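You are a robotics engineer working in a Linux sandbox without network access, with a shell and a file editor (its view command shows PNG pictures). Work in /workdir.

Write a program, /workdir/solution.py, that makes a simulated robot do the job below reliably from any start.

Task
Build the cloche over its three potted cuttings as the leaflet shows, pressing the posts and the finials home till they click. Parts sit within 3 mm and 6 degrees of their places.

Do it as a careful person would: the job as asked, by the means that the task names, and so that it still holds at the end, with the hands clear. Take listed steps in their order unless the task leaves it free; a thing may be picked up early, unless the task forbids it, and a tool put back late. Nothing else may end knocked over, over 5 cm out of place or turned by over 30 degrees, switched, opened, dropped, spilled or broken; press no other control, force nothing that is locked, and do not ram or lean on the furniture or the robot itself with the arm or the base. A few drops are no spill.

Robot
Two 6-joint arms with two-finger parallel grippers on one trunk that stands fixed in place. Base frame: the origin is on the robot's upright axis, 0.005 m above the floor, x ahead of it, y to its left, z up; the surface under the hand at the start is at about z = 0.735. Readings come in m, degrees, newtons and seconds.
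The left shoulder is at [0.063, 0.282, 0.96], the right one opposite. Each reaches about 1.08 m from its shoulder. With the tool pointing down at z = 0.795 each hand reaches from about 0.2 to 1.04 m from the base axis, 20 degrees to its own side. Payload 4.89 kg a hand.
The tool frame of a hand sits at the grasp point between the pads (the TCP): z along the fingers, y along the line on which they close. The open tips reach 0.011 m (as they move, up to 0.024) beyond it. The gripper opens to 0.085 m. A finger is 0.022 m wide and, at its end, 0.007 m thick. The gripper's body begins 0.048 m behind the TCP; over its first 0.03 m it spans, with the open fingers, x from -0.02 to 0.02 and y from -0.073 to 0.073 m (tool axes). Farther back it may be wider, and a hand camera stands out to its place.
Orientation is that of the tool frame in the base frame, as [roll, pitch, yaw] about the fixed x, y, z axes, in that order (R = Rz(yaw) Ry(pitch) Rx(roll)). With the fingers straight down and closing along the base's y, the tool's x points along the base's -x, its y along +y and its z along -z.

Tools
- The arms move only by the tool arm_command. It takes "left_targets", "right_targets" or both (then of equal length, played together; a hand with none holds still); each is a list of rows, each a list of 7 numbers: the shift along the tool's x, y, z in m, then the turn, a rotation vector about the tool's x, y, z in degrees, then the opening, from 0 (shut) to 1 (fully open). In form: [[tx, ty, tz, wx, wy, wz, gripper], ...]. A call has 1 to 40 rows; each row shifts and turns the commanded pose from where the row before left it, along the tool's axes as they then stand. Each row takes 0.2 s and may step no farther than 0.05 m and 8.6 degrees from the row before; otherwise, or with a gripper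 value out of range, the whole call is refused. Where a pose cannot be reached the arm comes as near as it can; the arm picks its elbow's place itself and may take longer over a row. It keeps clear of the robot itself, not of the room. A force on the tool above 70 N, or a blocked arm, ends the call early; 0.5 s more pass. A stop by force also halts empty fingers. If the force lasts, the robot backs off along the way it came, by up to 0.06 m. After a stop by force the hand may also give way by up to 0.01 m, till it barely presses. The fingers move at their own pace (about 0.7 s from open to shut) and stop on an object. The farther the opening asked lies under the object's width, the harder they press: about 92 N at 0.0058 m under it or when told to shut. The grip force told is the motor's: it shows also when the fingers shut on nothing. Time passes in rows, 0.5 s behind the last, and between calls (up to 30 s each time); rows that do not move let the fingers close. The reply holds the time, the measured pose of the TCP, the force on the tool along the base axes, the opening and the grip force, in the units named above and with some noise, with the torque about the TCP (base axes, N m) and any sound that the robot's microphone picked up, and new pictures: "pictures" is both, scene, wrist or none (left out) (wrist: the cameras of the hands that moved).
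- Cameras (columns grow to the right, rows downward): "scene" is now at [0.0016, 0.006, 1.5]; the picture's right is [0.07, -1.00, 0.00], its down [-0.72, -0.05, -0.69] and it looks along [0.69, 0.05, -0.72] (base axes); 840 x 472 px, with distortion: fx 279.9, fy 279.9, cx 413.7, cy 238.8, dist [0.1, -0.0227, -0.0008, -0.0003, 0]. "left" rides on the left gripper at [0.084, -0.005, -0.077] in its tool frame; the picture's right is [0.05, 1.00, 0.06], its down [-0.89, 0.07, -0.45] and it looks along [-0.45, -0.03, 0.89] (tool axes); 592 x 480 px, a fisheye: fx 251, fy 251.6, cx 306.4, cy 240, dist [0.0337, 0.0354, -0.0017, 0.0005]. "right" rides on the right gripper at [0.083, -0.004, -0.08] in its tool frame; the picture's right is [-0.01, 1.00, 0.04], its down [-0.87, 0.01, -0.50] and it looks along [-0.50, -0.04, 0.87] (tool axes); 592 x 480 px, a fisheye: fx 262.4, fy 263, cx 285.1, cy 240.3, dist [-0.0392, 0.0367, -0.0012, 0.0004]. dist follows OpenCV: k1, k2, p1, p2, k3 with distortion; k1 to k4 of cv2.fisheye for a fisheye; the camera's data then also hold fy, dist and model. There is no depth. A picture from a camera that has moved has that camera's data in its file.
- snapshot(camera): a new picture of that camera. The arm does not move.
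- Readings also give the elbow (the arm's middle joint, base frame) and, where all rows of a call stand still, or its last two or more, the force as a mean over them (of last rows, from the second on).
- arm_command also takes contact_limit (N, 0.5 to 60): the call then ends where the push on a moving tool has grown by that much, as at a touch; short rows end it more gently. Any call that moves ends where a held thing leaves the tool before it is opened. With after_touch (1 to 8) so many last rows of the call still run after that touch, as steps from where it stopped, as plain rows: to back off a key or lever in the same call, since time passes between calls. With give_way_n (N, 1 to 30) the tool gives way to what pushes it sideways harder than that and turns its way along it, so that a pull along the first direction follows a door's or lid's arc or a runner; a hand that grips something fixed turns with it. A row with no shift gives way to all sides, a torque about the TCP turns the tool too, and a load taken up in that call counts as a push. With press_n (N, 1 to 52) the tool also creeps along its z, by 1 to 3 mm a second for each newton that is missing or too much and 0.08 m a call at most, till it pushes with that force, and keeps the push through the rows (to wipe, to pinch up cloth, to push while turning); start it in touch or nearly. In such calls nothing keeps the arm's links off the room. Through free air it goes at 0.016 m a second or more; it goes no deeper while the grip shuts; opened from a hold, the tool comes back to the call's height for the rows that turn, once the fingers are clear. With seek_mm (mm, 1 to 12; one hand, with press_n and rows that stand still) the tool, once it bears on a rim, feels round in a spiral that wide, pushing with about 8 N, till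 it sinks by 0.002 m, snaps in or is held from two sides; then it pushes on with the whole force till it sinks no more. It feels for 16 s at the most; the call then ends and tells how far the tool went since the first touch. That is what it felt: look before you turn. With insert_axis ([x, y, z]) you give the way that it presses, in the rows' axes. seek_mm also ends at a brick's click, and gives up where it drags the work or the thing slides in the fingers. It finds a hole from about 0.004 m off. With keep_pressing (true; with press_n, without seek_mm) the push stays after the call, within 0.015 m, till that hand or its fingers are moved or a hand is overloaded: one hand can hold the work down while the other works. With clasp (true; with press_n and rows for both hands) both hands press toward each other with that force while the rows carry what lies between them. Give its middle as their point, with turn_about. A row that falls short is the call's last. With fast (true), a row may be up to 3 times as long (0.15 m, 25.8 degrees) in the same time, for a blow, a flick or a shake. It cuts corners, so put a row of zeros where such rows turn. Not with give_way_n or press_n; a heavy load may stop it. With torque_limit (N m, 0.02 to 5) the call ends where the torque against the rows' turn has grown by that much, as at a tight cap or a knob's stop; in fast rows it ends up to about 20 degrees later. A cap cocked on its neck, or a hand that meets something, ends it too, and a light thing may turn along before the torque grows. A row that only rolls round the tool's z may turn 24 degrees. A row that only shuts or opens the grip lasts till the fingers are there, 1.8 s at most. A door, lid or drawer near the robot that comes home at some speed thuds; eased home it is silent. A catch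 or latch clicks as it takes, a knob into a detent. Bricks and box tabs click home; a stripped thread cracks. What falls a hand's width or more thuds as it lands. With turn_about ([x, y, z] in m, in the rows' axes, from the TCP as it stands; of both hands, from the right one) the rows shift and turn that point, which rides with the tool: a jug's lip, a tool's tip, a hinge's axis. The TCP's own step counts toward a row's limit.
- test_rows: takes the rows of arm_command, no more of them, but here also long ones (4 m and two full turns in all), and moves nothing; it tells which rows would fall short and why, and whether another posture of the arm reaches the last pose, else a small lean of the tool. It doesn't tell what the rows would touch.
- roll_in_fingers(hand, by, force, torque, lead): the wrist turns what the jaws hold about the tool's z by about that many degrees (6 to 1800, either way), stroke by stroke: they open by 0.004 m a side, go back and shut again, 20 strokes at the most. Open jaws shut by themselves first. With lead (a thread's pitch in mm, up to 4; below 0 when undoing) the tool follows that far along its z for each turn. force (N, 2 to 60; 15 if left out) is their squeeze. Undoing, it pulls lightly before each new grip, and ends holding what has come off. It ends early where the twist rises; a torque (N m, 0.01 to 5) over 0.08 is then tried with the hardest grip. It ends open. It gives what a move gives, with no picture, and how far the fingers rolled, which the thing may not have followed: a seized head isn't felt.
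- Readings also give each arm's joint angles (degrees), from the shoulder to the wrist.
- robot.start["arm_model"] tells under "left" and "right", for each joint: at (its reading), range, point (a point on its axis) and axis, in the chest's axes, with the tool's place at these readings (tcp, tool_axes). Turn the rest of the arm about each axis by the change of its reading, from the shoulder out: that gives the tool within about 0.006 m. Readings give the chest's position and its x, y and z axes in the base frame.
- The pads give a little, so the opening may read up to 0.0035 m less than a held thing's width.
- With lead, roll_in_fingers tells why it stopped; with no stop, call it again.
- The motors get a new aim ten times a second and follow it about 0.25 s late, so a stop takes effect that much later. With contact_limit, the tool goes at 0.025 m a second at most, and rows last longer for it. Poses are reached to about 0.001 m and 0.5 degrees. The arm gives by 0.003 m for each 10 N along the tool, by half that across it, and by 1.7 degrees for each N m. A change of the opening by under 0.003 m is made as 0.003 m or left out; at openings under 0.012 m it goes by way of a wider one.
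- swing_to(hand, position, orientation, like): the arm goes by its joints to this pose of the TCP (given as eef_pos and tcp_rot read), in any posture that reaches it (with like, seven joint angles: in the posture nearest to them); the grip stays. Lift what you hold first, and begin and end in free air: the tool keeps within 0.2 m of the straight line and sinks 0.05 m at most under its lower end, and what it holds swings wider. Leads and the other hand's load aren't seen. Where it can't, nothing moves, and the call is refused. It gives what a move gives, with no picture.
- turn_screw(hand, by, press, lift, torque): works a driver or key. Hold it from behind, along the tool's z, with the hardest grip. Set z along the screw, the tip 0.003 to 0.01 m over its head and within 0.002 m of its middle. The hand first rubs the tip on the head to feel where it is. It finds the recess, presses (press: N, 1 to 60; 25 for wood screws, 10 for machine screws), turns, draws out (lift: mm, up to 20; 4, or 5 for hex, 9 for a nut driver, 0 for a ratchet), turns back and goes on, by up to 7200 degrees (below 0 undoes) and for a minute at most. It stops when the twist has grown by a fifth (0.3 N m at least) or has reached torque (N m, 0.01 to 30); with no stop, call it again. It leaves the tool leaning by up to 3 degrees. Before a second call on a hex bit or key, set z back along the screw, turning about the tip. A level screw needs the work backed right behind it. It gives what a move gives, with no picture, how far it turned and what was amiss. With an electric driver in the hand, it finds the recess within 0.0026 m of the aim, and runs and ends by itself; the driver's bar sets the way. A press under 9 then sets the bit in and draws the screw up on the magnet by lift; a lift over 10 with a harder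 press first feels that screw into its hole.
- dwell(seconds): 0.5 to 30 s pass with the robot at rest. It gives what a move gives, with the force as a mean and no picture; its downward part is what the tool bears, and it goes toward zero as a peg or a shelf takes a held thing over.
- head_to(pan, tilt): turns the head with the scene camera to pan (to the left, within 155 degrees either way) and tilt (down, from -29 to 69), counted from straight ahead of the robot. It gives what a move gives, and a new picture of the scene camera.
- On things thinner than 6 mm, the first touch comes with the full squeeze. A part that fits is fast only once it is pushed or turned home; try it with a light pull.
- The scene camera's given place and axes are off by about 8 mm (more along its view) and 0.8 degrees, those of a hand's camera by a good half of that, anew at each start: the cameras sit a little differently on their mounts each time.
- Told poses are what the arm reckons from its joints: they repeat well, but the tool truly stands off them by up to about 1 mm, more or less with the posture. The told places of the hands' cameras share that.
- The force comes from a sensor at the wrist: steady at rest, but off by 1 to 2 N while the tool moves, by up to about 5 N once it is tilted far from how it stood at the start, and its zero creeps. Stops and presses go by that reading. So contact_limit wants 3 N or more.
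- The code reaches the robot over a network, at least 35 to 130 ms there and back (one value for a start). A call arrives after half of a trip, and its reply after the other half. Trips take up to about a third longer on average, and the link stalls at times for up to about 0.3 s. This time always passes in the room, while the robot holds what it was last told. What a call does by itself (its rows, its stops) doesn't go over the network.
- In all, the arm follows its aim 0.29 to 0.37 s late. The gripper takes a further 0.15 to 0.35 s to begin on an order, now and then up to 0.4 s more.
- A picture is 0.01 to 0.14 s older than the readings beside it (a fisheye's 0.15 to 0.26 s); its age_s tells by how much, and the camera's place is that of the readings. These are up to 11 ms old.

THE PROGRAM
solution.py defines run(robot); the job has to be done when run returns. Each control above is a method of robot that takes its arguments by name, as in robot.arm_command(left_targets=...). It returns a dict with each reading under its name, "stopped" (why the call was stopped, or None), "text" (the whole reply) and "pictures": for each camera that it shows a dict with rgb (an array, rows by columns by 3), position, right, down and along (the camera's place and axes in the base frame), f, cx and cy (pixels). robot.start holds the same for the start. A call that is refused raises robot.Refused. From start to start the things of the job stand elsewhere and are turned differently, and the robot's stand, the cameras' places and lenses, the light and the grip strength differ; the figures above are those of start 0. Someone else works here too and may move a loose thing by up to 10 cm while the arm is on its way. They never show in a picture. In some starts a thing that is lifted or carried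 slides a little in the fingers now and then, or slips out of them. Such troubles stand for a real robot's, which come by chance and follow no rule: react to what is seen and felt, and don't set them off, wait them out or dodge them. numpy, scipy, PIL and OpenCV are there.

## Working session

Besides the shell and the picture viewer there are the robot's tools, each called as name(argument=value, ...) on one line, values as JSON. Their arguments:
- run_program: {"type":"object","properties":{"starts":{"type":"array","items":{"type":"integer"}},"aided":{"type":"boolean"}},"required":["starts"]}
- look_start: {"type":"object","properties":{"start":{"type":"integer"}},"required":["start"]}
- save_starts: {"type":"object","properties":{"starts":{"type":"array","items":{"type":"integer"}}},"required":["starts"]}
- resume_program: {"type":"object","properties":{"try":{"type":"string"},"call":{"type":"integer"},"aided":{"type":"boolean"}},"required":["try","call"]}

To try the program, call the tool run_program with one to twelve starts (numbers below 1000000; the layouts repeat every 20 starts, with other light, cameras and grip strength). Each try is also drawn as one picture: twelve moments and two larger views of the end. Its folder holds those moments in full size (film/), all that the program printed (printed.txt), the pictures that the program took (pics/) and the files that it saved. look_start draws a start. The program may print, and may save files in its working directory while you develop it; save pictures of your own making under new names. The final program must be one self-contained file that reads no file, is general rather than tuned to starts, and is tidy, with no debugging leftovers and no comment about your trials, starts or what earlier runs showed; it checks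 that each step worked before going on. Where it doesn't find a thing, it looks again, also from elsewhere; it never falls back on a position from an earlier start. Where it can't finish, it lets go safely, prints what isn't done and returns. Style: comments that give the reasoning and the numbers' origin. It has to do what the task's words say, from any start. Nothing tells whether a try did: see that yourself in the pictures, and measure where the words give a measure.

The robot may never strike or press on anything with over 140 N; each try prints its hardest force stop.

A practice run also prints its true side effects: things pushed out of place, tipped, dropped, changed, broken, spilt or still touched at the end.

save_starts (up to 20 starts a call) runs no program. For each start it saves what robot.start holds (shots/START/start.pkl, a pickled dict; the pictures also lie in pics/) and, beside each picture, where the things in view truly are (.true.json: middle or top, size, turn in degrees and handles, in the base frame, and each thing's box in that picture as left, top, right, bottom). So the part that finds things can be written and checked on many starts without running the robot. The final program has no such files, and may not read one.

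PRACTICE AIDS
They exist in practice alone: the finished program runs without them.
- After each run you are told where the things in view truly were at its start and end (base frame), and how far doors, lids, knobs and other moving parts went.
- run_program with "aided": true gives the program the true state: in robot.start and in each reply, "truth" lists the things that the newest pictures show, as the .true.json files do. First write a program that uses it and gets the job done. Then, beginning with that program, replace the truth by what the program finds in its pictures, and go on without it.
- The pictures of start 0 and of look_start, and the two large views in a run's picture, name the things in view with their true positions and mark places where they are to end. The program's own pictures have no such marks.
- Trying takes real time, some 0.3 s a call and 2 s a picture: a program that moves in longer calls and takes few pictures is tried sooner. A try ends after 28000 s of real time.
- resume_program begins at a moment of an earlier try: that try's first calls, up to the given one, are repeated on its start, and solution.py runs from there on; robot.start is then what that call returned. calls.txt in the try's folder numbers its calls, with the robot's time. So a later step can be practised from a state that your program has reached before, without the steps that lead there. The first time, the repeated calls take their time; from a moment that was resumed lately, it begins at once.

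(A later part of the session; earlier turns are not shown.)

```bash
cd /workdir && cat src/a_motion.py src/b_model.py
```

```text
import itertools

import cv2
import numpy as np
from numpy.linalg import inv, norm
from scipy import ndimage
from scipy.optimize import least_squares
from scipy.spatial import ConvexHull
from scipy.spatial.transform import Rotation

MM = 0.001
UP = np.array([0.0, 0.0, 1.0])


class Setback(Exception):
    """A step did not work out, but may be tried again."""


class GiveUp(Exception):
    """The job cannot be carried on."""


# ---------------------------------------------------------------------------
# Poses: 4 x 4 matrices, in metres and degrees
# ---------------------------------------------------------------------------

def unit(v):
    return v / (norm(v, axis=-1, keepdims=True) + 1e-12)


def make_pose(place=(0, 0, 0), axes=np.eye(3)):
    pose = np.eye(4)
    pose[:3, :3], pose[:3, 3] = axes, place
    return pose


def shift(x=0.0, y=0.0, z=0.0):
    return make_pose((x, y, z))


def turn(x=0.0, y=0.0, z=0.0):
    """The turn with this rotation vector."""
    return make_pose(axes=cv2.Rodrigues(np.radians([x, y, z]))[0])


def turn_vector(pose):
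    return Rotation.from_matrix(pose[:3, :3]).as_rotvec(degrees=True)


def apply(pose, points):
    return np.asarray(points) @ pose[:3, :3].T + pose[:3, 3]


def bearing(v):
    return np.degrees(np.arctan2(v[1], v[0]))


def angle_between(a, b):
    return np.degrees(np.arctan2(norm(np.cross(a, b)), np.dot(a, b)))


def distance(a, b):
    return norm(a[:3, 3] - b[:3, 3])


FINGERS_DOWN = turn(y=180)


def tool_axes(yaw=0.0, lean=0.0):
    """Fingers down and the camera behind them; a lean points the fingers ahead."""
    return turn(z=yaw) @ turn(y=-lean) @ FINGERS_DOWN


# ---------------------------------------------------------------------------
# The arms
# ---------------------------------------------------------------------------

FULL_OPENING = 0.085
MAX_STRETCH = 0.803     # shoulder to wrist; the links add up to 0.817, the arm stops 10 mm short
MAX_ROLL = 170          # the last joint's range is 175 degrees either way
ROW_STEP, ROW_TURN, MAX_ROWS = 0.045, 8.2, 40      # just inside the limits of arm_command
GIVE_ALONG, GIVE_ACROSS = 0.3 * MM, 0.15 * MM      # how far the arm gives for each newton
TOUCH = 4.0             # N; the force reading is off by up to 2 N while the tool moves


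def tip_reach(opening):
    """How far the fingertips stand beyond the TCP: 24 mm shut, 11 mm open, on an arc."""
    return 0.024 - 0.013 * (opening / FULL_OPENING) ** 2.8


class Hand:
    """One arm with its gripper: its readings, what it can reach, and its moves."""

    def __init__(self, robot, side):
        self.robot, self.side = robot, side
        self.sign = 1 if side == "left" else -1
        model = robot.start["arm_model"][side]
        self.shoulder = np.add(robot.start["chest position"], model["point"][0])
        self.mount = np.zeros(6)        # correction of the camera's told place, see View
        self.sounds = []
        self.read(robot.start)
        self.aim = self.pose            # the commanded pose, from which the rows step on
        self.opening = min(self.width, FULL_OPENING)

    def read(self, reply):
        axes = Rotation.from_euler("xyz", reply[self.side + "_tcp_rot"], degrees=True)
        self.pose = make_pose(reply[self.side + "_eef_pos"], axes.as_matrix())
        self.width = reply[self.side + "_width"]
        self.squeeze = reply[self.side + "_grip_force"]
        self.force = np.array(reply.get(self.side + "_mean force",
                                        reply[self.side + "_wrist_force"]))
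        self.torque = np.array(reply[self.side + "_torque"])
        if reply.get("heard"):
            self.sounds.append(str(reply["heard"]))

    def wrist(self, place, along):
        """The wrist's two joint centres and two axes, for a TCP and a finger direction.

        From arm_model: the last two axes cross 0.242 m behind the TCP and 0.134 m
        beside the arm's plane, and the axis before them lies 0.1 m farther back.
        """
        outer = place - 0.242 * along
        out = outer - self.shoulder
        swing = np.arctan2(out[1], out[0]) + self.sign * np.arcsin(min(1, 0.134 / norm(out[:2])))
        across = np.array([-np.sin(swing), np.cos(swing), 0.0])
        link = unit(np.cross(along, across))
        return outer, outer - 0.1 * link, across, link

    def posture(self, pose):
        """The arm's stretch, the wrist's sideways bend and its roll at this pose."""
        _, inner, across, link = self.wrist(pose[:3, 3], pose[:3, 2])
        roll = bearing([-pose[:3, 0] @ link, pose[:3, 1] @ link])
        return norm(inner - self.shoulder), angle_between(pose[:3, 2], across) - 90, roll

    def drawn_in(self, pose, stretch=MAX_STRETCH):
        """This pose, moved level towards the shoulder till it is within reach."""
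        for _ in range(4):
            excess = self.posture(pose)[0] - stretch
            if excess <= 0:
                break
            pose = shift(*(excess * unit(self.shoulder[:2] - pose[:2, 3]))) @ pose
        return pose

    def spheres(self, pose, opening):
        """Centres and radii of balls that fill the fingers, the body, the camera and the wrist."""
        half, tip = opening / 2, tip_reach(opening)
        balls = [(0, 0, z, 0.04) for z in np.arange(-0.125, -0.25, -0.03)]
        balls += [(0, 0, -0.07, 0.025), (-0.04, 0, -0.1, 0.024),
                  (0.05, 0, -0.115, 0.015), (0.086, -0.003, -0.097, 0.022)]
        for s in (-1, 1):
            for x in (-0.0065, 0.0065):
                balls += [(x, s * (half + 0.004), tip - 0.004, 0.005),
                          (x, s * (half + 0.008), tip - 0.014, 0.007),
                          (x, s * (half + 0.008), tip - 0.028, 0.007),
                          (1.5 * x, s * (half + 0.008), tip - 0.046, 0.01),
                          (1.5 * x, s * (half + 0.025), tip - 0.05, 0.01),
                          (1.5 * x, s * (half * 0.6 + 0.04), tip - 0.072, 0.012),
                          (1.5 * x, s * (half * 0.2 + 0.056), tip - 0.094, 0.012)]
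        balls = np.array(balls)
        outer, inner, across, _ = self.wrist(pose[:3, 3], pose[:3, 2])
        links = [outer, (outer + inner) / 2] + [inner + self.sign * d * across
                                                for d in (0, 0.065, 0.13)]
        return (np.vstack([apply(pose, balls[:, :3]), links]),
                np.r_[balls[:, 3], np.full(len(links), 0.06)])

    def line(self, start, end, step):
        """Poses along a straight line; the wrist rolls the way that keeps it within its range."""
        rolls = self.posture(start)[2], self.posture(end)[2]
        count = max(1, int(np.ceil(distance(start, end) / step)))
        while True:
            poses = [start]
            for t in np.arange(1, count) / count:
                mixed = (1 - t) * start + t * end
                place, along = mixed[:3, 3], unit(mixed[:3, 2])
                link = self.wrist(place, along)[3]
                axes = np.column_stack([-link, np.cross(link, along), along])
                poses.append(make_pose(place, axes) @ turn(z=(1 - t) * rolls[0] + t * rolls[1]))
            poses.append(end)
            worst = max(norm(turn_vector(inv(a) @ b)) for a, b in zip(poses, poses[1:]))
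            if worst <= ROW_TURN:
                return poses[1:]
            count = max(count + 1, int(count * worst / ROW_TURN))

    def play(self, poses, **options):
        """Runs through these poses, a row each; returns why it was stopped, or None."""
        for first in range(0, len(poses), MAX_ROWS):
            path = [self.aim] + poses[first:first + MAX_ROWS]
            steps = [inv(a) @ b for a, b in zip(path, path[1:])]
            rows = [np.r_[s[:3, 3], turn_vector(s), self.opening / FULL_OPENING].tolist()
                    for s in steps]
            reply = self.robot.arm_command(**{self.side + "_targets": rows}, **options)
            self.read(reply)
            if reply["stopped"]:
                self.aim = self.stopping_place(path)
                return reply["stopped"]
            self.aim = path[-1]
        return None

    def stopping_place(self, path):
        """After a stop the commanded pose lies on the path, as far along as the tool got."""
        places = [a @ turn(*(t * turn_vector(inv(a) @ b))) + shift(*(t * (b - a)[:3, 3])) - shift()
                  for a, b in zip(path, path[1:])
                  for t in [np.clip((self.pose - a)[:3, 3] @ (b - a)[:3, 3]
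                                    / (distance(a, b) ** 2 + 1e-12), 0, 1)]]
        nearest = min(places, key=lambda place: distance(place, self.pose))
        return nearest if self.is_at(nearest) else self.pose

    def is_at(self, pose):
        """Whether the tool is at this pose, but for the play of the joints."""
        return distance(pose, self.pose) < 2 * MM and norm(turn_vector(inv(pose) @ self.pose)) < 1

    def move(self, *corners, step=ROW_STEP, rest=0, **options):
        """Straight moves through these poses, with a still row at each corner to keep it sharp."""
        poses = [self.aim]
        for corner in corners:
            poses += self.line(poses[-1], corner, step) + [corner]
        return self.play(poses[1:-1] + [poses[-1]] * rest, **options)

    def settle(self, pose, points, within):
        """Brings these points of the tool's frame to within so much of their level places.

        Each joint sticks a little short of its aim or beyond it, by chance, and ignores
        small corrections. So the tool backs off and comes anew till it happens to be close.
        """
        self.move(pose)
        for attempt in range(12):
            miss = norm((apply(self.pose, points) - apply(pose, points))[:, :2], axis=1).max()
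            if miss < within * (1 + attempt / 12):
                break
            # A miss that keeps coming back is no chance, so a share of each one is corrected.
            error = inv(self.aim) @ self.pose
            self.aim = self.aim @ shift(*(0.3 * error[:3, 3])) @ turn(*(0.3 * turn_vector(error)))
            side = (-1) ** attempt
            away = shift(0, side * 2.5 * MM, 4 * MM) @ pose @ turn(0.6 * side, 0.6, side)
            self.play([away, away, pose])

    def sink(self, depth, step, limit=TOUCH):
        """Goes down by this much or till the tool touches something; tells whether it did."""
        return self.move(shift(z=-depth) @ self.aim, step=step, contact_limit=limit) is not None

    def tare(self):
        """Takes the sensor's zero, in free air and with whatever the hand holds."""
        self.play([self.aim] * 3)
        self.zero = self.force, self.torque

    def push(self):
        return self.force - self.zero[0]

    def twist(self, point):
        """The torque on the tool about the upright through this point."""
        return (self.torque - self.zero[1] + np.cross(self.pose[:3, 3] - point, self.push()))[2]

    def relax(self):
        """Takes the load off the arm by aiming where the tool is."""
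        self.move(make_pose(self.pose[:3, 3], self.aim[:3, :3]), step=8 * MM)

    def grips(self, width):
        """Whether the fingers press on something this wide; the pads give by up to 1 mm."""
        return self.squeeze > 3 and abs(self.width - width) < 2.5 * MM

    def set_opening(self, opening):
        self.opening = float(np.clip(opening, 0, FULL_OPENING))
        self.play([self.aim])


# ---------------------------------------------------------------------------
# The kit. Sizes are in mm, measured on the parts; all of them share one scale.
# A part's origin is the middle of its foot, its x runs along it and its z up.
# ---------------------------------------------------------------------------

CORNERS = [(1, 1), (-1, 1), (-1, -1), (1, -1)]
BASE_LENGTH, BASE_WIDTH, BASE_TOP = 202.0, 144.9, 24.7
SOCKET_X, SOCKET_Y = 85.9, 57.3
SOCKETS = [(a * SOCKET_X, b * SOCKET_Y) for a, b in CORNERS]
WELL_PITCH, WELL_FLOOR = 49.4, 7.5
POST_WIDTH, TENON, POST_SHOULDER, POST_LENGTH = 19.0, 15.2, 119.7, 131.5
PANE_LENGTHS, PANE_THICKNESS, PANE_HEIGHT = {"short pane": 104.8, "long pane": 162.1}, 4.1, 103.1
FRAME_FOOT = BASE_TOP - TENON + POST_SHOULDER
FRAME_BAR, FRAME_HEIGHT, ROOF_LIP = 20.8, 13.4, 6.2
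ROOF_FOOT = FRAME_FOOT + FRAME_HEIGHT - ROOF_LIP
RIDGE_TOP, RIDGE_PIN_X, RIDGE_PIN = 58.1, 76.3, 9.5
FINIAL_RADIUS, FINIAL_LENGTH = 7.65, 29.7
POST_PITCH, POST_FLOOR = 47.7, 6.9      # in their stand
PANE_PITCH, PANE_FLOOR = 34.1, 7.8
COVERS = ("roof", "frame")              # the parts that hide all under them, from the top


def block(length, width, low, high, x=0.0, y=0.0):
    return [(x + a * length / 2, y + b * width / 2, z) for a, b in CORNERS for z in (low, high)]


def ring(radius, z, x=0.0, y=0.0, sides=20):
    return [(x + radius * np.cos(a), y + radius * np.sin(a), z)
            for a in np.arange(sides) * 2 * np.pi / sides]


class Solid:
    """A convex piece of a part."""

    def __init__(self, stuff, corners):
        self.stuff, self.corners = stuff, corners
        self.hull = ConvexHull(corners)
        self.planes = np.unique(self.hull.equations.round(7), axis=0)
        self.middle = (corners.max(0) + corners.min(0)) / 2
        self.half = (corners.max(0) - corners.min(0)) / 2

    def distance(self, points):
        """A close lower bound of the distance to these points; below 0 inside."""
        to_faces = (points @ self.planes[:, :3].T + self.planes[:, 3]).max(-1)
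        to_box = norm(np.maximum(abs(points - self.middle) - self.half, 0), axis=-1)
        return np.where(to_box > 0, np.maximum(to_faces, to_box), to_faces)

    def hides(self, eye, points):
        """Which of these points lie behind the solid."""
        near = self.planes[:, :3] @ eye + self.planes[:, 3]
        far = points @ self.planes[:, :3].T + self.planes[:, 3]
        crossing = near / (near - far + 1e-15)
        entry = np.where(near > far, crossing, 0).max(1, initial=0)
        return entry < np.where(near > far, 1, crossing).min(1, initial=1)

    def edges(self):
        """The ends of each edge, and the normals of the two faces that meet in it."""
        normals = self.hull.equations[:, :3]
        for face, neighbours in enumerate(self.hull.neighbors):
            for across, other in enumerate(neighbours):
                if other > face and normals[face] @ normals[other] < 0.9999:
                    ends = self.corners[np.delete(self.hull.simplices[face], across)]
                    yield ends[0], ends[1], normals[face], normals[other]


def edge_samples(solids, markings):
    """Points along a part's edges, each with the edge's direction and its faces' normals."""
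    edges = [edge for solid in solids if solid.stuff not in ("leaf", "glass")
             for edge in solid.edges() if norm(edge[1] - edge[0]) > 0.5 * MM]
    edges += [(a, b, *[UP if a[2] else -UP] * 2)
              for line in markings for a, b in zip(line, np.roll(line, -1, 0))]
    samples = []
    for a, b, left, right in edges:
        # Short edges tell as much about a pose as long ones, so they are sampled more densely.
        count = max(1, round(0.6 * (norm(b - a) / MM) ** 0.7))
        samples += [(a + (b - a) * (i + 1) / (count + 1), unit(b - a), left, right)
                    for i in range(count)]
    samples = np.array(samples)
    points, _, left, right = samples.transpose(1, 0, 2)
    covered = [solid.distance(points + (one - other / 2) * 0.2 * MM) < 0
               for solid in solids for one, other in ((left, right), (right, left))]
    return samples[~np.any(covered, 0)]


def kit_solids():
    """Each part as convex pieces. Leaves and the roof's glass hide things but have no edges."""
    ribs = [block(6.7, 6.7, TENON, POST_SHOULDER, a * 6.05, b * 6.05) for a, b in CORNERS]
    post = ribs + [block(7.6, 7.6, TENON, POST_SHOULDER), block(10.9, 10.9, 0, TENON),
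                   ring(2.9, POST_SHOULDER, sides=10) + ring(2.9, 128.2, sides=10)
                   + ring(1.3, POST_LENGTH, sides=10)]
    frame = [bar for s in (-1, 1) for bar in (
        block(2 * SOCKET_X + FRAME_BAR, FRAME_BAR, 0, FRAME_HEIGHT, y=s * SOCKET_Y),
        block(FRAME_BAR, 2 * SOCKET_Y + FRAME_BAR, 0, FRAME_HEIGHT, x=s * SOCKET_X))]
    rafters = [block(3.4, 0.1, 9.7, 12.7, x, s * 59) + block(3.4, 0.1, 48.5, 51.5, x, s * 8)
               for x in (-86.2, -29.8, 29.8, 86.2) for s in (-1, 1)]
    roof = rafters + [block(179, 121.7, ROOF_LIP, 12.8), block(179, 17.1, 49.3, RIDGE_TOP),
                      block(64, 11, RIDGE_TOP, 76.5)]
    pins = [ring(2.5, RIDGE_TOP, x, sides=10) + ring(2.5, RIDGE_TOP + RIDGE_PIN, x, sides=10)
            for x in (-RIDGE_PIN_X, RIDGE_PIN_X)]
    return {
        "base": {"paint": [block(BASE_LENGTH, BASE_WIDTH, 0, BASE_TOP)]},
        "pot": {"clay": [ring(13.7, 0) + ring(18.9, 33) + ring(20.2, 46.8)],
                "leaf": [ring(17, 46.8, sides=10) + ring(19, 70, sides=10) + ring(12, 85, sides=10)]},
        "post": {"steel": post},
        **{name: {"acrylic": [block(length, PANE_THICKNESS, 0, PANE_HEIGHT)]}
           for name, length in PANE_LENGTHS.items()},
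        "frame": {"paint": frame},
        "roof": {"paint": roof, "steel": pins,
                 "glass": [block(168, 116, 7, 8) + block(168, 15, 46, 47)]},
        "finial": {"brass": [ring(7.3, 0) + ring(7.3, 18.5) + ring(0.8, FINIAL_LENGTH)]},
        "post stand": {"wood": [block(200, 46, 0, 21.5)]},
        "pane stand": {"wood": [block(95, 137.5, 0, 28.2)]},
    }


def kit_markings():
    """The rims of the holes in the parts' tops and feet."""
    return {"base": [block(12.5, 12.5, BASE_TOP, BASE_TOP, x, y)[::2] for x, y in SOCKETS]
            + [ring(17.1, BASE_TOP, i * WELL_PITCH) for i in (-1, 0, 1)],
            "frame": [ring(3.9, FRAME_HEIGHT, x, y, sides=10) for x, y in SOCKETS],
            "finial": [ring(3.6, 0, sides=14)]}


LYING = shift(-12 * MM, 0, FINIAL_RADIUS * MM) @ turn(y=90)     # a finial, its tip towards x
NOWHERE = shift(z=-10)      # where a part is put that has not been found


def lying_grip(yaw, lean):
    """A grip on a lying finial, with the hand leaning over its tip (below 0: over its foot).

    The lower corner of the 22 mm wide pads is 2 mm off the table. Leaning over the tip, the
    other corner is 2 mm short of the foot, so that it clears the table once the finial stands.
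    """
    along, rise = 11 * np.cos(np.radians(lean)), 11 * abs(np.sin(np.radians(lean)))
    return (shift(x=(FINIAL_RADIUS - 2 - rise) * MM, z=(2 + along if lean >= 0 else 8 + along) * MM)
            @ turn(y=-90) @ tool_axes(0, -lean) @ shift(z=-tip_reach(0)) @ turn(z=yaw))


def grips_at(height, beyond, leans, y=0.0):
    """Grips from above on a point that lies this far beyond the TCP, with these leans."""
    return [shift(0, y * MM, height * MM) @ tool_axes(0, lean) @ shift(z=-beyond * MM)
            for lean in leans]


class Kind:
    """What the parts of one name have in common.

    turns: in how many ways round it looks the same. width: where it is gripped.
    room: by how much more the fingers open. squeeze: by how much less they shut.
    grips: poses of the tool on it. seats: its poses on the base.
    lift: how far it rises before it is free. depth: how far it sinks into its seat.
    feet: the points that have to find their way in. play: by how much they may miss.
    """

    def __init__(self, name, scale, turns=2, width=0, room=18, squeeze=None, grips=(),
                 seats=(), lift=10, depth=0, feet=((0, 0, 0),), play=0.4, clicks=False):
        def scaled(pose):
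            return make_pose(pose[:3, 3] * scale, pose[:3, :3])

        size = scale * MM
        self.name, self.clicks = name, clicks
        self.solids = [Solid(stuff, np.array(corners) * size)
                       for stuff, pieces in kit_solids()[name].items() for corners in pieces]
        self.edges = edge_samples(self.solids, [np.array(line) * size
                                                for line in kit_markings().get(name, [])])
        self.corners = np.vstack([solid.corners for solid in self.solids])
        self.turns = [turn(z=360 * i / turns) for i in range(turns)]
        self.width, self.opening = width * size, width * size + room * MM
        self.shut = 0.0 if squeeze is None else self.width - squeeze * MM
        self.grips = [way @ scaled(grip) for way in self.turns for grip in grips]
        self.seats = [shift(x * size, y * size, z * size) @ turn(z=yaw) for x, y, z, yaw in seats]
        self.lift, self.depth, self.play = lift * size, depth * size, play * MM
        self.feet = np.array(feet) * size


def make_kit(scale):
    pane = dict(width=4.15, grips=grips_at(PANE_HEIGHT - 12, 10, (0, 8, 16)), lift=26,
                depth=FRAME_FOOT - BASE_TOP, play=0.35)
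    handling = {
        # 3 mm of squeeze are some 25 N, on the pot's rim alone.
        "pot": dict(turns=24, width=40.7, room=16, squeeze=3, depth=BASE_TOP - WELL_FLOOR,
                    grips=grips_at(39, 11, (0, 10, 20, 30, 40)), play=1.0,
                    seats=[(i * WELL_PITCH, 0, WELL_FLOOR, 0) for i in (-1, 0, 1)]),
        "post": dict(turns=4, width=19, room=14, grips=grips_at(100, 11, (0, 10, 20)), lift=20,
                     seats=[(x, y, BASE_TOP - TENON, 0) for x, y in SOCKETS], depth=TENON,
                     play=0.5, clicks=True),
        "short pane": dict(pane, seats=[(s * SOCKET_X, 0, BASE_TOP, 90) for s in (-1, 1)],
                           feet=[(s * 52, 0, 0) for s in (-1, 1)]),
        "long pane": dict(pane, seats=[(0, s * SOCKET_Y, BASE_TOP, 0) for s in (-1, 1)],
                          feet=[(s * 81, 0, 0) for s in (-1, 1)]),
        "frame": dict(width=20.9, grips=grips_at(2, 24, (0,), y=SOCKET_Y), play=0.7,
                      seats=[(0, 0, FRAME_FOOT, 0)], depth=POST_LENGTH - POST_SHOULDER,
                      feet=[(x, y, 0) for x, y in SOCKETS]),
        "roof": dict(width=11.4, grips=grips_at(69, 17, (0, 10, 20)), depth=ROOF_LIP,
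                     seats=[(0, 0, ROOF_FOOT, 0)], feet=[(s * 74, 0, 0) for s in (-1, 1)]),
        "finial": dict(turns=24, width=2 * FINIAL_RADIUS, room=14, grips=grips_at(4, 24, (0,)),
                       seats=[(s * RIDGE_PIN_X, 0, ROOF_FOOT + RIDGE_TOP, 0) for s in (-1, 1)],
                       depth=RIDGE_PIN, clicks=True),
    }
    return {name: Kind(name, scale, **handling.get(name, {})) for name in kit_solids()}


class Part:
    """One thing. Its pose is kept relative to what carries it: a hand, a stand or the base."""

    def __init__(self, kind, local, carrier=None):
        self.kind, self.name = kind, kind.name
        self.local, self.carrier = local, carrier
        self.haunts = []    # (pose, carrier): where it may be if it is lost from the hand

    @property
    def pose(self):
        return self.local if self.carrier is None else self.carrier.pose @ self.local

    def put(self, pose, carrier=None):
        self.carrier = carrier
        self.local = pose if carrier is None else inv(carrier.pose) @ pose

    def is_found(self):
        return self.pose[2, 3] > 0

    def is_upright(self):
        return self.pose[2, 2] > 0.7

    def middle(self):
        return apply(self.pose, UP * self.kind.corners[:, 2].max() / 2)

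    def corners(self):
        return apply(self.pose, self.kind.corners)

    def clearance(self, centres, radii):
        """The least gap between this part and some balls."""
        points = apply(inv(self.pose), centres)
        return min((solid.distance(points) - radii).min() for solid in self.kind.solids)
```

```bash
cd /workdir && cat dev/rl.py sum.py; ls runs; ls runs/014_start0; head -150 runs/014_start0/dbg.txt
```

```text
import pickle, glob, time, types, sys
from PIL import Image
exec(open('/tmp/all.py').read()); dbg=lambda *a:None
np.set_printoptions(precision=2, suppress=True, linewidth=200)
_s=open('/workdir/dev/vis.py').read(); exec(_s[_s.index('NAMES ='):_s.index('RUNS=')]+_s[_s.index('def overlay'):_s.index('def loadcal')])
class Run:
    def __init__(s,d):
        s.d=d if '/' in d else '/workdir/runs/'+d; s.L=pickle.load(open(s.d+'/log.pkl','rb')); s.P=sorted(glob.glob(s.d+'/pics/*.png'),key=lambda f:int(f.split('/')[-1].split('_')[0]))[3:]; s.kits={}
    def index(s,call): return next(i for i,l in enumerate(s.L) if l['call']>=call)
    def get(s,i,state=None):
        l=s.L[i]; m=s.L[i if state is None else state]
        H=[type('H',(),dict(side=k,mount=x,pose=l['tool'],width=l['width']))() for k,x in zip(('left','right'),m['mounts'])]
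        w=World.__new__(World); w.hands=H; w.table=m['table']; w.scale=m['scale']
        if w.scale not in s.kits: s.kits[w.scale]=make_kit(w.scale)
        w.kit=s.kits[w.scale]; w.parts=[Part(w.kit[n],p) for n,p,c in m['parts']]; w.base=w.parts[0]
        for p,(_,_,c) in zip(w.parts,m['parts']): p.carrier=None if c is None else H[c=='right'] if isinstance(c,str) else w.parts[c]
        v=View(dict(l['pic'],rgb=np.array(Image.open(s.P[i]).convert('RGB'))),H[l['side']=='right']); v.truth=l['truth']; v.tag=l['tag']; v.call=l['call']
        return w,v
def nearest(w,v,name=None): return min((p for p in w.parts if p.kind.seats and name in(None,p.name)),key=lambda p:norm((p.middle()-v.tool[:3,3])[:2]))
import json,pickle,numpy as np
def truth(s):
    T={}
    for c in ('scene','left','right'):
        for t in json.load(open(f'shots/{s}/pics/000_{c}.true.json'))['things']: T[tuple(t['centre'])]=t
    return list(T.values())
def rr(c): return '%2d/%2d'%(100*np.hypot(c[0]-.06,c[1]-.42),100*np.hypot(c[0]-.06,c[1]+.42))
for s in list(range(20))+[20,24,35]:
    T=truth(s); g=lambda n:[t for t in T if n in t['name']]
    b=g('base')[0]
    print(s,b['centre'][:2],b['yaw'],b['size'][0],rr(b['centre']),'pot',*[rr(t['centre']) for t in g('potted')],'pane',rr(g('pane')[0]['centre']),rr(g('pane')[-1]['centre']),'fr',rr(g('frame')[0]['centre']),'roof',rr(g('roof')[0]['centre']),'fin',*[rr(t['centre']) for t in g('finial')])
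002_start0
003_start0
005_start0
006_start0
007_start0
008_start0
009_start0
010_start0
011_start1
012_start0
012_start1
012_start2
012_start3
013_start10
013_start11
013_start4
013_start5
013_start6
013_start7
013_start8
013_start9
014_start0
014_start1
014_start19
014_start9
calls.txt
dbg.txt
film
film.png
log.pkl
pics
printed.txt
solution.py
  43 measure True 97.19 734.23 [-1.7 -2.7  0.9  0.4 -0.2  0.2] [ 1.2 -2.3 -4.6  0.3 -0.1  0.4]
  43 stock base [726.8  89.2 734.2] 0.76 err [0.2 0.8 0.8] yaw 0.5 tilt 0
  43 stock post stand [592.5 372.8 734.2] 0.58 
  43 stock pane stand [734.2 353.1 734.2] 0.58 
  43 stock frame [ 684.6 -190.9  734.2] 0.62 err [ 0.4 -1.1  0.8] yaw -0.1 tilt 0
  43 stock roof [ 950.6 -165.7  734.2] 0.55 err [1.4 0.7 0.8] yaw 0.7 tilt 0
  43 stock pot [865.8  35.4 734.2] 0.75 err [0.2 0.6 0.8] yaw -39.0 tilt 0
  43 stock pot [865.4 -48.9 734.2] 0.73 err [-0.4 -0.1  0.8] yaw -36.0 tilt 0
  43 stock pot [569.7  86.1 734.2] 0.65 err [-0.7 -1.1  0.8] yaw -21.0 tilt 0
  43 stock finial [ 570.2 -190.6  741.9] 0.62 err [-0.1 -0.7  0.1] yaw 2.9 tilt 90
  43 stock finial [ 780.5 -432.1  741.9] 0.51 err [10.5 -1.7  0.1] yaw 1.2 tilt 90 BIG
  43 stock post [582.8 303.3 740.9] 0.63 err [-0.8  0.7  1.1] yaw -3.5 tilt 0
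  43 stock short pane [693.3 382.9 741.8] 0.61 err [-0.3  0.1  0.2] yaw -0.0 tilt 0
  43 stock post [589.3 349.7 740.9] 0.57 err [-0.3  0.3  1.1] yaw -1.1 tilt 0
  43 stock short pane [720.7 363.4 741.8] 0.61 err [-0.7  0.6  0.2] yaw 0.3 tilt 0
  43 stock post [596.2 396.1 740.9] 0.55 err [-0.2 -0.1  1.1] yaw -1.7 tilt 0
  43 stock long pane [747.7 343.3 741.8] 0.57 err [0.3 1.7 0.2] yaw -0.1 tilt 0
  43 stock post [603.  442.2 740.9] 0.64 err [-1.   0.8  1.1] yaw -2.3 tilt 0
  43 stock long pane [774.9 323.7 741.8] 0.59 err [0.1 2.3 0.2] yaw -0.1 tilt 0
  45 locate pot True 0.55 moved [-2.7 -0.8] err [ 2.  -0.3  0.8] yaw -21.0 tilt 0
  49 grip pot left 38.7 15.4 [ 0.   0.3 -0. ] [0.1 0.  0. ] posture 0.51 0 -20 lean 0
  52 held pot 0.52 [-0.  0. -0.] err [ 2.2 -0.9  0.8] yaw -20.5 tilt 0
  52 locate base True 0.66 moved [-1.   0.2] err [1.2 0.6 0.8] yaw 0.5 tilt 0
  59 EVENT None stopped in row 6 (left hand): the force on the tool changed by as much as was asked; the commanded pose now lies on the row's line, as far along as the tool got
  59 touch pot 0.11
  62 locate base True 0.58 moved [-0.3 -0.1] err [1.6 0.7 0.8] yaw 0.3 tilt 0
  62 SET pot True 0.4 err [ 1.6 -1.   0.5] yaw -20.7 tilt 0
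  65 locate pot True 0.53 moved [-0.8  0.8] err [ 0.4 -0.9  0.8] yaw -36.0 tilt 0
  69 grip pot right 38.7 16.1 [ 0.  -0.7 -0. ] [0.  0.1 0. ] posture 0.79 -0 -44 lean 0
  72 held pot 0.5 [-0.  0.  0.] err [ 1.9 -0.9  0.1] yaw -34.9 tilt 1
  72 locate base True 0.67 moved [-0.3  1.9] err [ 1.9 -1.1  0.8] yaw 0.6 tilt 0
  79 EVENT None stopped in row 6 (right hand): the force on the tool changed by as much as was asked; the commanded pose now lies on the row's line, as far along as the tool got
  79 touch pot 0.31
  82 locate base True 0.63 moved [0.1 0.2] err [ 1.8 -1.3  0.8] yaw 0.6 tilt 0
  82 SET pot True 0.55 err [ 1.8 -1.3  0.5] yaw -34.4 tilt 0
  85 locate pot True 0.53 moved [-0.9  0. ] err [1.1 0.6 0.8] yaw -39.0 tilt 0
  89 grip pot left 38.7 22.2 [-0.   0.3 -0. ] [-0.3 -0.  -0. ] posture 0.80 -0 -17 lean 0
  92 held pot 0.55 [ 0. -0. -0.] err [ 0.1 -1.4  0.3] yaw -39.6 tilt 1
  92 locate base True 0.71 moved [ 1.3 -0.6] err [ 0.5 -0.7  0.8] yaw 0.5 tilt 0
 100 EVENT None stopped in row 6 (left hand): the force on the tool changed by as much as was asked; the commanded pose now lies on the row's line, as far along as the tool got
 100 touch pot 0.42
 103 locate base True 0.68 moved [0.1 0. ] err [ 0.4 -0.7  0.8] yaw 0.4 tilt 0
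 103 SET pot True 0.46 err [1.3 0.  0.5] yaw -39.6 tilt 0
 105 locate post True 0.73 moved [-1.1 -0.4] err [0.9 0.3 1.1] yaw -0.1 tilt 0
 109 grip post left 18.5 91.4 [-0.   0.8 -0. ] [ 0.1 -0.  -0. ] posture 0.46 0 -65 lean 0
 112 held post 0.62 [-0. -0.  0.] err [ 0.6 -0.2  1.2] yaw 0.2 tilt 0
 112 locate base True 0.72 moved [-1.3 -1. ] err [1.7 0.3 0.8] yaw 0.3 tilt 0
 122 EVENT None stopped in row 5 (left hand): the force on the tool changed by as much as was asked; the commanded pose now lies on the row's line, as far along as the tool got
 122 touch post 1.47
 122   push [-0.2  0.5  1.1] 853.1 []
 123   push [-1.1  0.4  7. ] 853.0 []
 124   push [-2.4  1.  15.6] 852.9 []
 125   push [-2.4  1.4 22. ] 852.8 []
 126 EVENT snap None
 126   push [-4.1  2.6 29.4] 851.8 ['snap']
 130 locate base True 0.77 moved [0.1 0.1] err [1.6 0.2 0.8] yaw 0.5 tilt 0
 130 SET post True 0.83 err [0.6 0.6 0.5] yaw 0.5 tilt 0
 132 locate post True 0.65 moved [-1.3 -0.9] err [0.3 1.7 1.1] yaw 0.6 tilt 0
 136 grip post left 18.5 91.7 [ 0.   0.2 -0. ] [-0.1  0.  -0. ] posture 0.47 -0 -56 lean 0
 139 held post 0.76 [-0. -0. -0.] err [ 1.5 -0.2  1.1] yaw 0.5 tilt 0
 139 locate base True 0.73 moved [ 0.3 -0.6] err [1.3 0.8 0.8] yaw 0.5 tilt 0
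 146 EVENT None stopped in row 5 (left hand): the force on the tool changed by as much as was asked; the commanded pose now lies on the row's line, as far along as the tool got
 146 touch post 1.57
 146   push [-1.1 -0.2  1.3] 852.9 []
 147   push [-1.6  0.4  6.5] 852.8 []
 148   push [-2.9  1.  14.3] 852.7 []
 149   push [-2.4  0.3 19.5] 852.7 []
 150   push [-3.1  0.5 27.1] 852.6 []
 151 EVENT snap None
 151   push [-4.3  2.  33.3] 851.4 ['snap']
 155 locate base True 0.78 moved [ 0.5 -0.4] err [0.8 1.2 0.8] yaw 0.4 tilt 0
 155 SET post True 0.83 err [1.1 0.6 0.5] yaw 0.4 tilt 0
 157 locate post True 0.73 moved [-1.   0.8] err [ 0.3 -0.1  1.1] yaw 0.1 tilt 0
 161 grip post left 18.7 91.9 [ 0.   0.5 -0. ] [ 0.1 -0.  -0. ] posture 0.46 0 77 lean 0
 164 held post 0.4 [-0. -0.  0.] err [0.6 0.  1.5] yaw -0.3 tilt 0
 164 locate base True 0.66 moved [0.4 0.6] err [0.4 0.6 0.8] yaw 0.4 tilt 0
 172 EVENT None stopped in row 6 (left hand): the force on the tool changed by as much as was asked; the commanded pose now lies on the row's line, as far along as the tool got
 172 touch post 1.17
 172   push [-0.3 -0.6  0.7] 852.9 []
 173   push [-1.1  1.   6.3] 852.8 []
 174   push [-2.   0.9 13.2] 852.8 []
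 175   push [-1.9  1.1 18.3] 852.7 []
 176   push [-2.8  1.5 25.2] 852.7 []
 177   push [-3.7  2.  31.9] 852.6 []
 178   push [-3.2  1.1 37.2] 852.7 []
 179 EVENT snap None
 179   push [-2.6  1.3 42.4] 851.7 ['snap']
 183 locate base True 0.74 moved [ 0.1 -0. ] err [0.3 0.6 0.8] yaw 0.5 tilt 0
 183 SET post True 0.74 err [1.3 0.2 0.5] yaw 0.5 tilt 0
 185 locate post True 0.73 moved [-1.2 -0.5] err [0.9 0.8 1.1] yaw 0.9 tilt 0
 189 grip post left 18.7 91.9 [ 0.   0.5 -0. ] [-0.1 -0.   0. ] posture 0.46 0 -46 lean 0
 192 held post 0.52 [ 0.  0. -0.] err [ 1.3 -0.4  1. ] yaw 0.4 tilt 0
 192 locate base True 0.72 moved [-1.1  0.8] err [ 1.4 -0.1  0.8] yaw 0.4 tilt 0
 199 EVENT None stopped in row 4 (left hand): the force on the tool changed by as much as was asked; the commanded pose now lies on the row's line, as far along as the tool got
 199 touch post 1.37
 199   push [-0.   0.1  1.1] 852.9 []
 200   push [-0.8  0.3  6.4] 852.8 []
 201   push [-2.2  0.7 14.5] 852.7 []
 202   push [-2.1  1.1 20. ] 852.6 []
 203 EVENT snap None
 203   push [-3.7  2.7 26.6] 851.5 ['snap']
 207 locate base True 0.74 moved [0.7 0.1] err [ 0.7 -0.2  0.8] yaw 0.4 tilt 0
 207 SET post True 0.74 err [0.5 0.4 0.5] yaw 0.4 tilt 0
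 209 locate short pane True 0.69 moved [-1.3 -0.3] err [1.  0.4 0.2] yaw 0.2 tilt 0
 213 grip short pane left 3.5 86.8 [ 0.6  0.  -0. ] [ 0.2 -0.  -0.3] posture 0.55 -0 -46 lean 0
 216 held short pane 0.59 [0. 0. 0.] err [1.8 0.6 1.2] yaw 0.1 tilt 0
 216 locate base True 0.67 moved [ 0.6 -1.1] err [0.1 0.9 0.8] yaw 0.4 tilt 0
 229 EVENT None stopped in row 6 (left hand): the force on the tool changed by as much as was asked; the commanded pose now lies on the row's line, as far along as the tool got
 229 touch short pane 0.38
 232 locate base True 0.71 moved [-0.6  0. ] err [0.7 0.9 0.8] yaw 0.4 tilt 0
 232 SET short pane True 0.78 err [2.3 0.3 0.8] yaw 0.4 tilt 0
 234 locate short pane True 0.75 moved [-1.6 -0.2] err [0.8 0.8 0.2] yaw 0.1 tilt 0
 238 grip short pane left 3.5 87.2 [ 0.5 -0.4 -0. ] [ 0.3  0.  -0.3] posture 0.58 -0 -48 lean 0
 241 held short pane 0.68 [ 0. -0.  0.] err [1.3 0.3 0.2] yaw 0.3 tilt 0
 241 locate base True 0.67 moved [-0.3  0.8] err [1.  0.1 0.8] yaw 0.4 tilt 0
 250 EVENT None stopped in row 6 (left hand): the force on the tool changed by as much as was asked; the commanded pose now lies on the row's line, as far along as the tool got
 250 touch short pane 0.68
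 253 locate base True 0.69 moved [-0.   0.2] err [ 1.  -0.   0.8] yaw 0.5 tilt 0
 253 SET short pane True 0.64 err [1.4 0.5 0.8] yaw 0.5 tilt 0
 255 locate long pane True 0.72 moved [-0.9  0.4] err [1.3 1.3 0.2] yaw 0.3 tilt 0
 259 grip long pane left 3.5 87.2 [ 0.   0.2 -0. ] [ 0.1 -0.  -0.3] posture 0.61 0 -50 lean 0
 262 held long pane 0.69 [ 0. -0.  0.] err [-0.1 -0.8  0.6] yaw 0.4 tilt 0
 262 locate base True 0.67 moved [0.4 0.8] err [ 0.6 -0.8  0.8] yaw 0.5 tilt 0
 270 EVENT None stopped in row 7 (left hand): the force on the tool changed by as much as was asked; the commanded pose now lies on the row's line, as far along as the tool got
 270 touch long pane 0.28
 273 locate base True 0.66 moved [ 0.2 -1. ] err [0.4 0.2 0.8] yaw 0.5 tilt 0
 273 SET long pane True 0.61 err [0.1 0.1 0.8] yaw 0.5 tilt 0
 275 locate long pane True 0.78 moved [-0.7  1.1] err [0.8 1.2 0.2] yaw 0.3 tilt 0
 279 grip long pane left 3.5 87.0 [ 0.3 -0.5 -0. ] [ 0.3 -0.  -0.2] posture 0.64 -0 -52 lean 0
 282 held long pane 0.59 [0. 0. 0.] err [ 0.7 -0.9 -0.1] yaw 0.5 tilt 0
 282 locate base True 0.66 moved [0.4 0.3] err [-0.  -0.1  0.8] yaw 0.4 tilt 0
 291 EVENT None stopped in row 6 (left hand): the force on the tool changed by as much as was asked; the commanded pose now lies on the row's line, as far along as the tool got
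 291 touch long pane 0.68
 294 locate base True 0.67 moved [0.1 0.3] err [-0.2 -0.4  0.8] yaw 0.5 tilt 0
 294 SET long pane True 0.46 err [ 1.2 -1.3  0.8] yaw 0.5 tilt 0
 299 locate base True 0.47 moved [-0.7  0.8] err [ 0.6 -1.2  0.8] yaw 0.7 tilt 0
 301 locate frame True 0.6 moved [-1.   0.9] err [ 1.4 -2.   0.8] yaw 0.0 tilt 0
 305 grip frame right 20.5 91.8 [ 0.2 -0.6  0.7] [-0.7  0.  -0.2] posture 0.62 -0 78 lean 0
 308 held frame 0.58 [0. 0. 0.] err [ 0.6 -0.7  0.6] yaw 0.0 tilt 1
 319 EVENT None stopped in row 5 (right hand): the force on the tool changed by as much as was asked; the commanded pose now lies on the row's line, as far along as the tool got
 319 touch frame 1.53
 322 locate base True 0.68 moved [ 0.3 -0.7] err [ 0.3 -0.5  0.8] yaw 0.7 tilt 0
 322 SET frame True 0.68 err [ 0.3 -0.5  2.2] yaw 0.7 tilt 0
 326 locate base True 0.61 moved [-0.4  0.5] err [ 0.7 -1.   0.8] yaw 0.6 tilt 0
 328 locate roof True 0.58 moved [0.3 1.6] err [ 1.1 -1.   0.8] yaw 0.7 tilt 0
 332 grip roof right 11.2 90.8 [ 0.6 -0.6 -0. ] [ 0.2  0.  -0.6] posture 0.79 0 1 lean 10
 335 held roof 0.49 [0. 0. 0.] err [-0.  -0.   0.7] yaw -0.1 tilt 0
 345 EVENT None stopped in row 4 (right hand): the force on the tool changed by as much as was asked; the commanded pose now lies on the row's line, as far along as the tool got
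 345 touch roof 0.92
 348 locate base True 0.51 moved [-0.9  1. ] err [ 1.6 -2.   0.8] yaw 0.5 tilt 0
```

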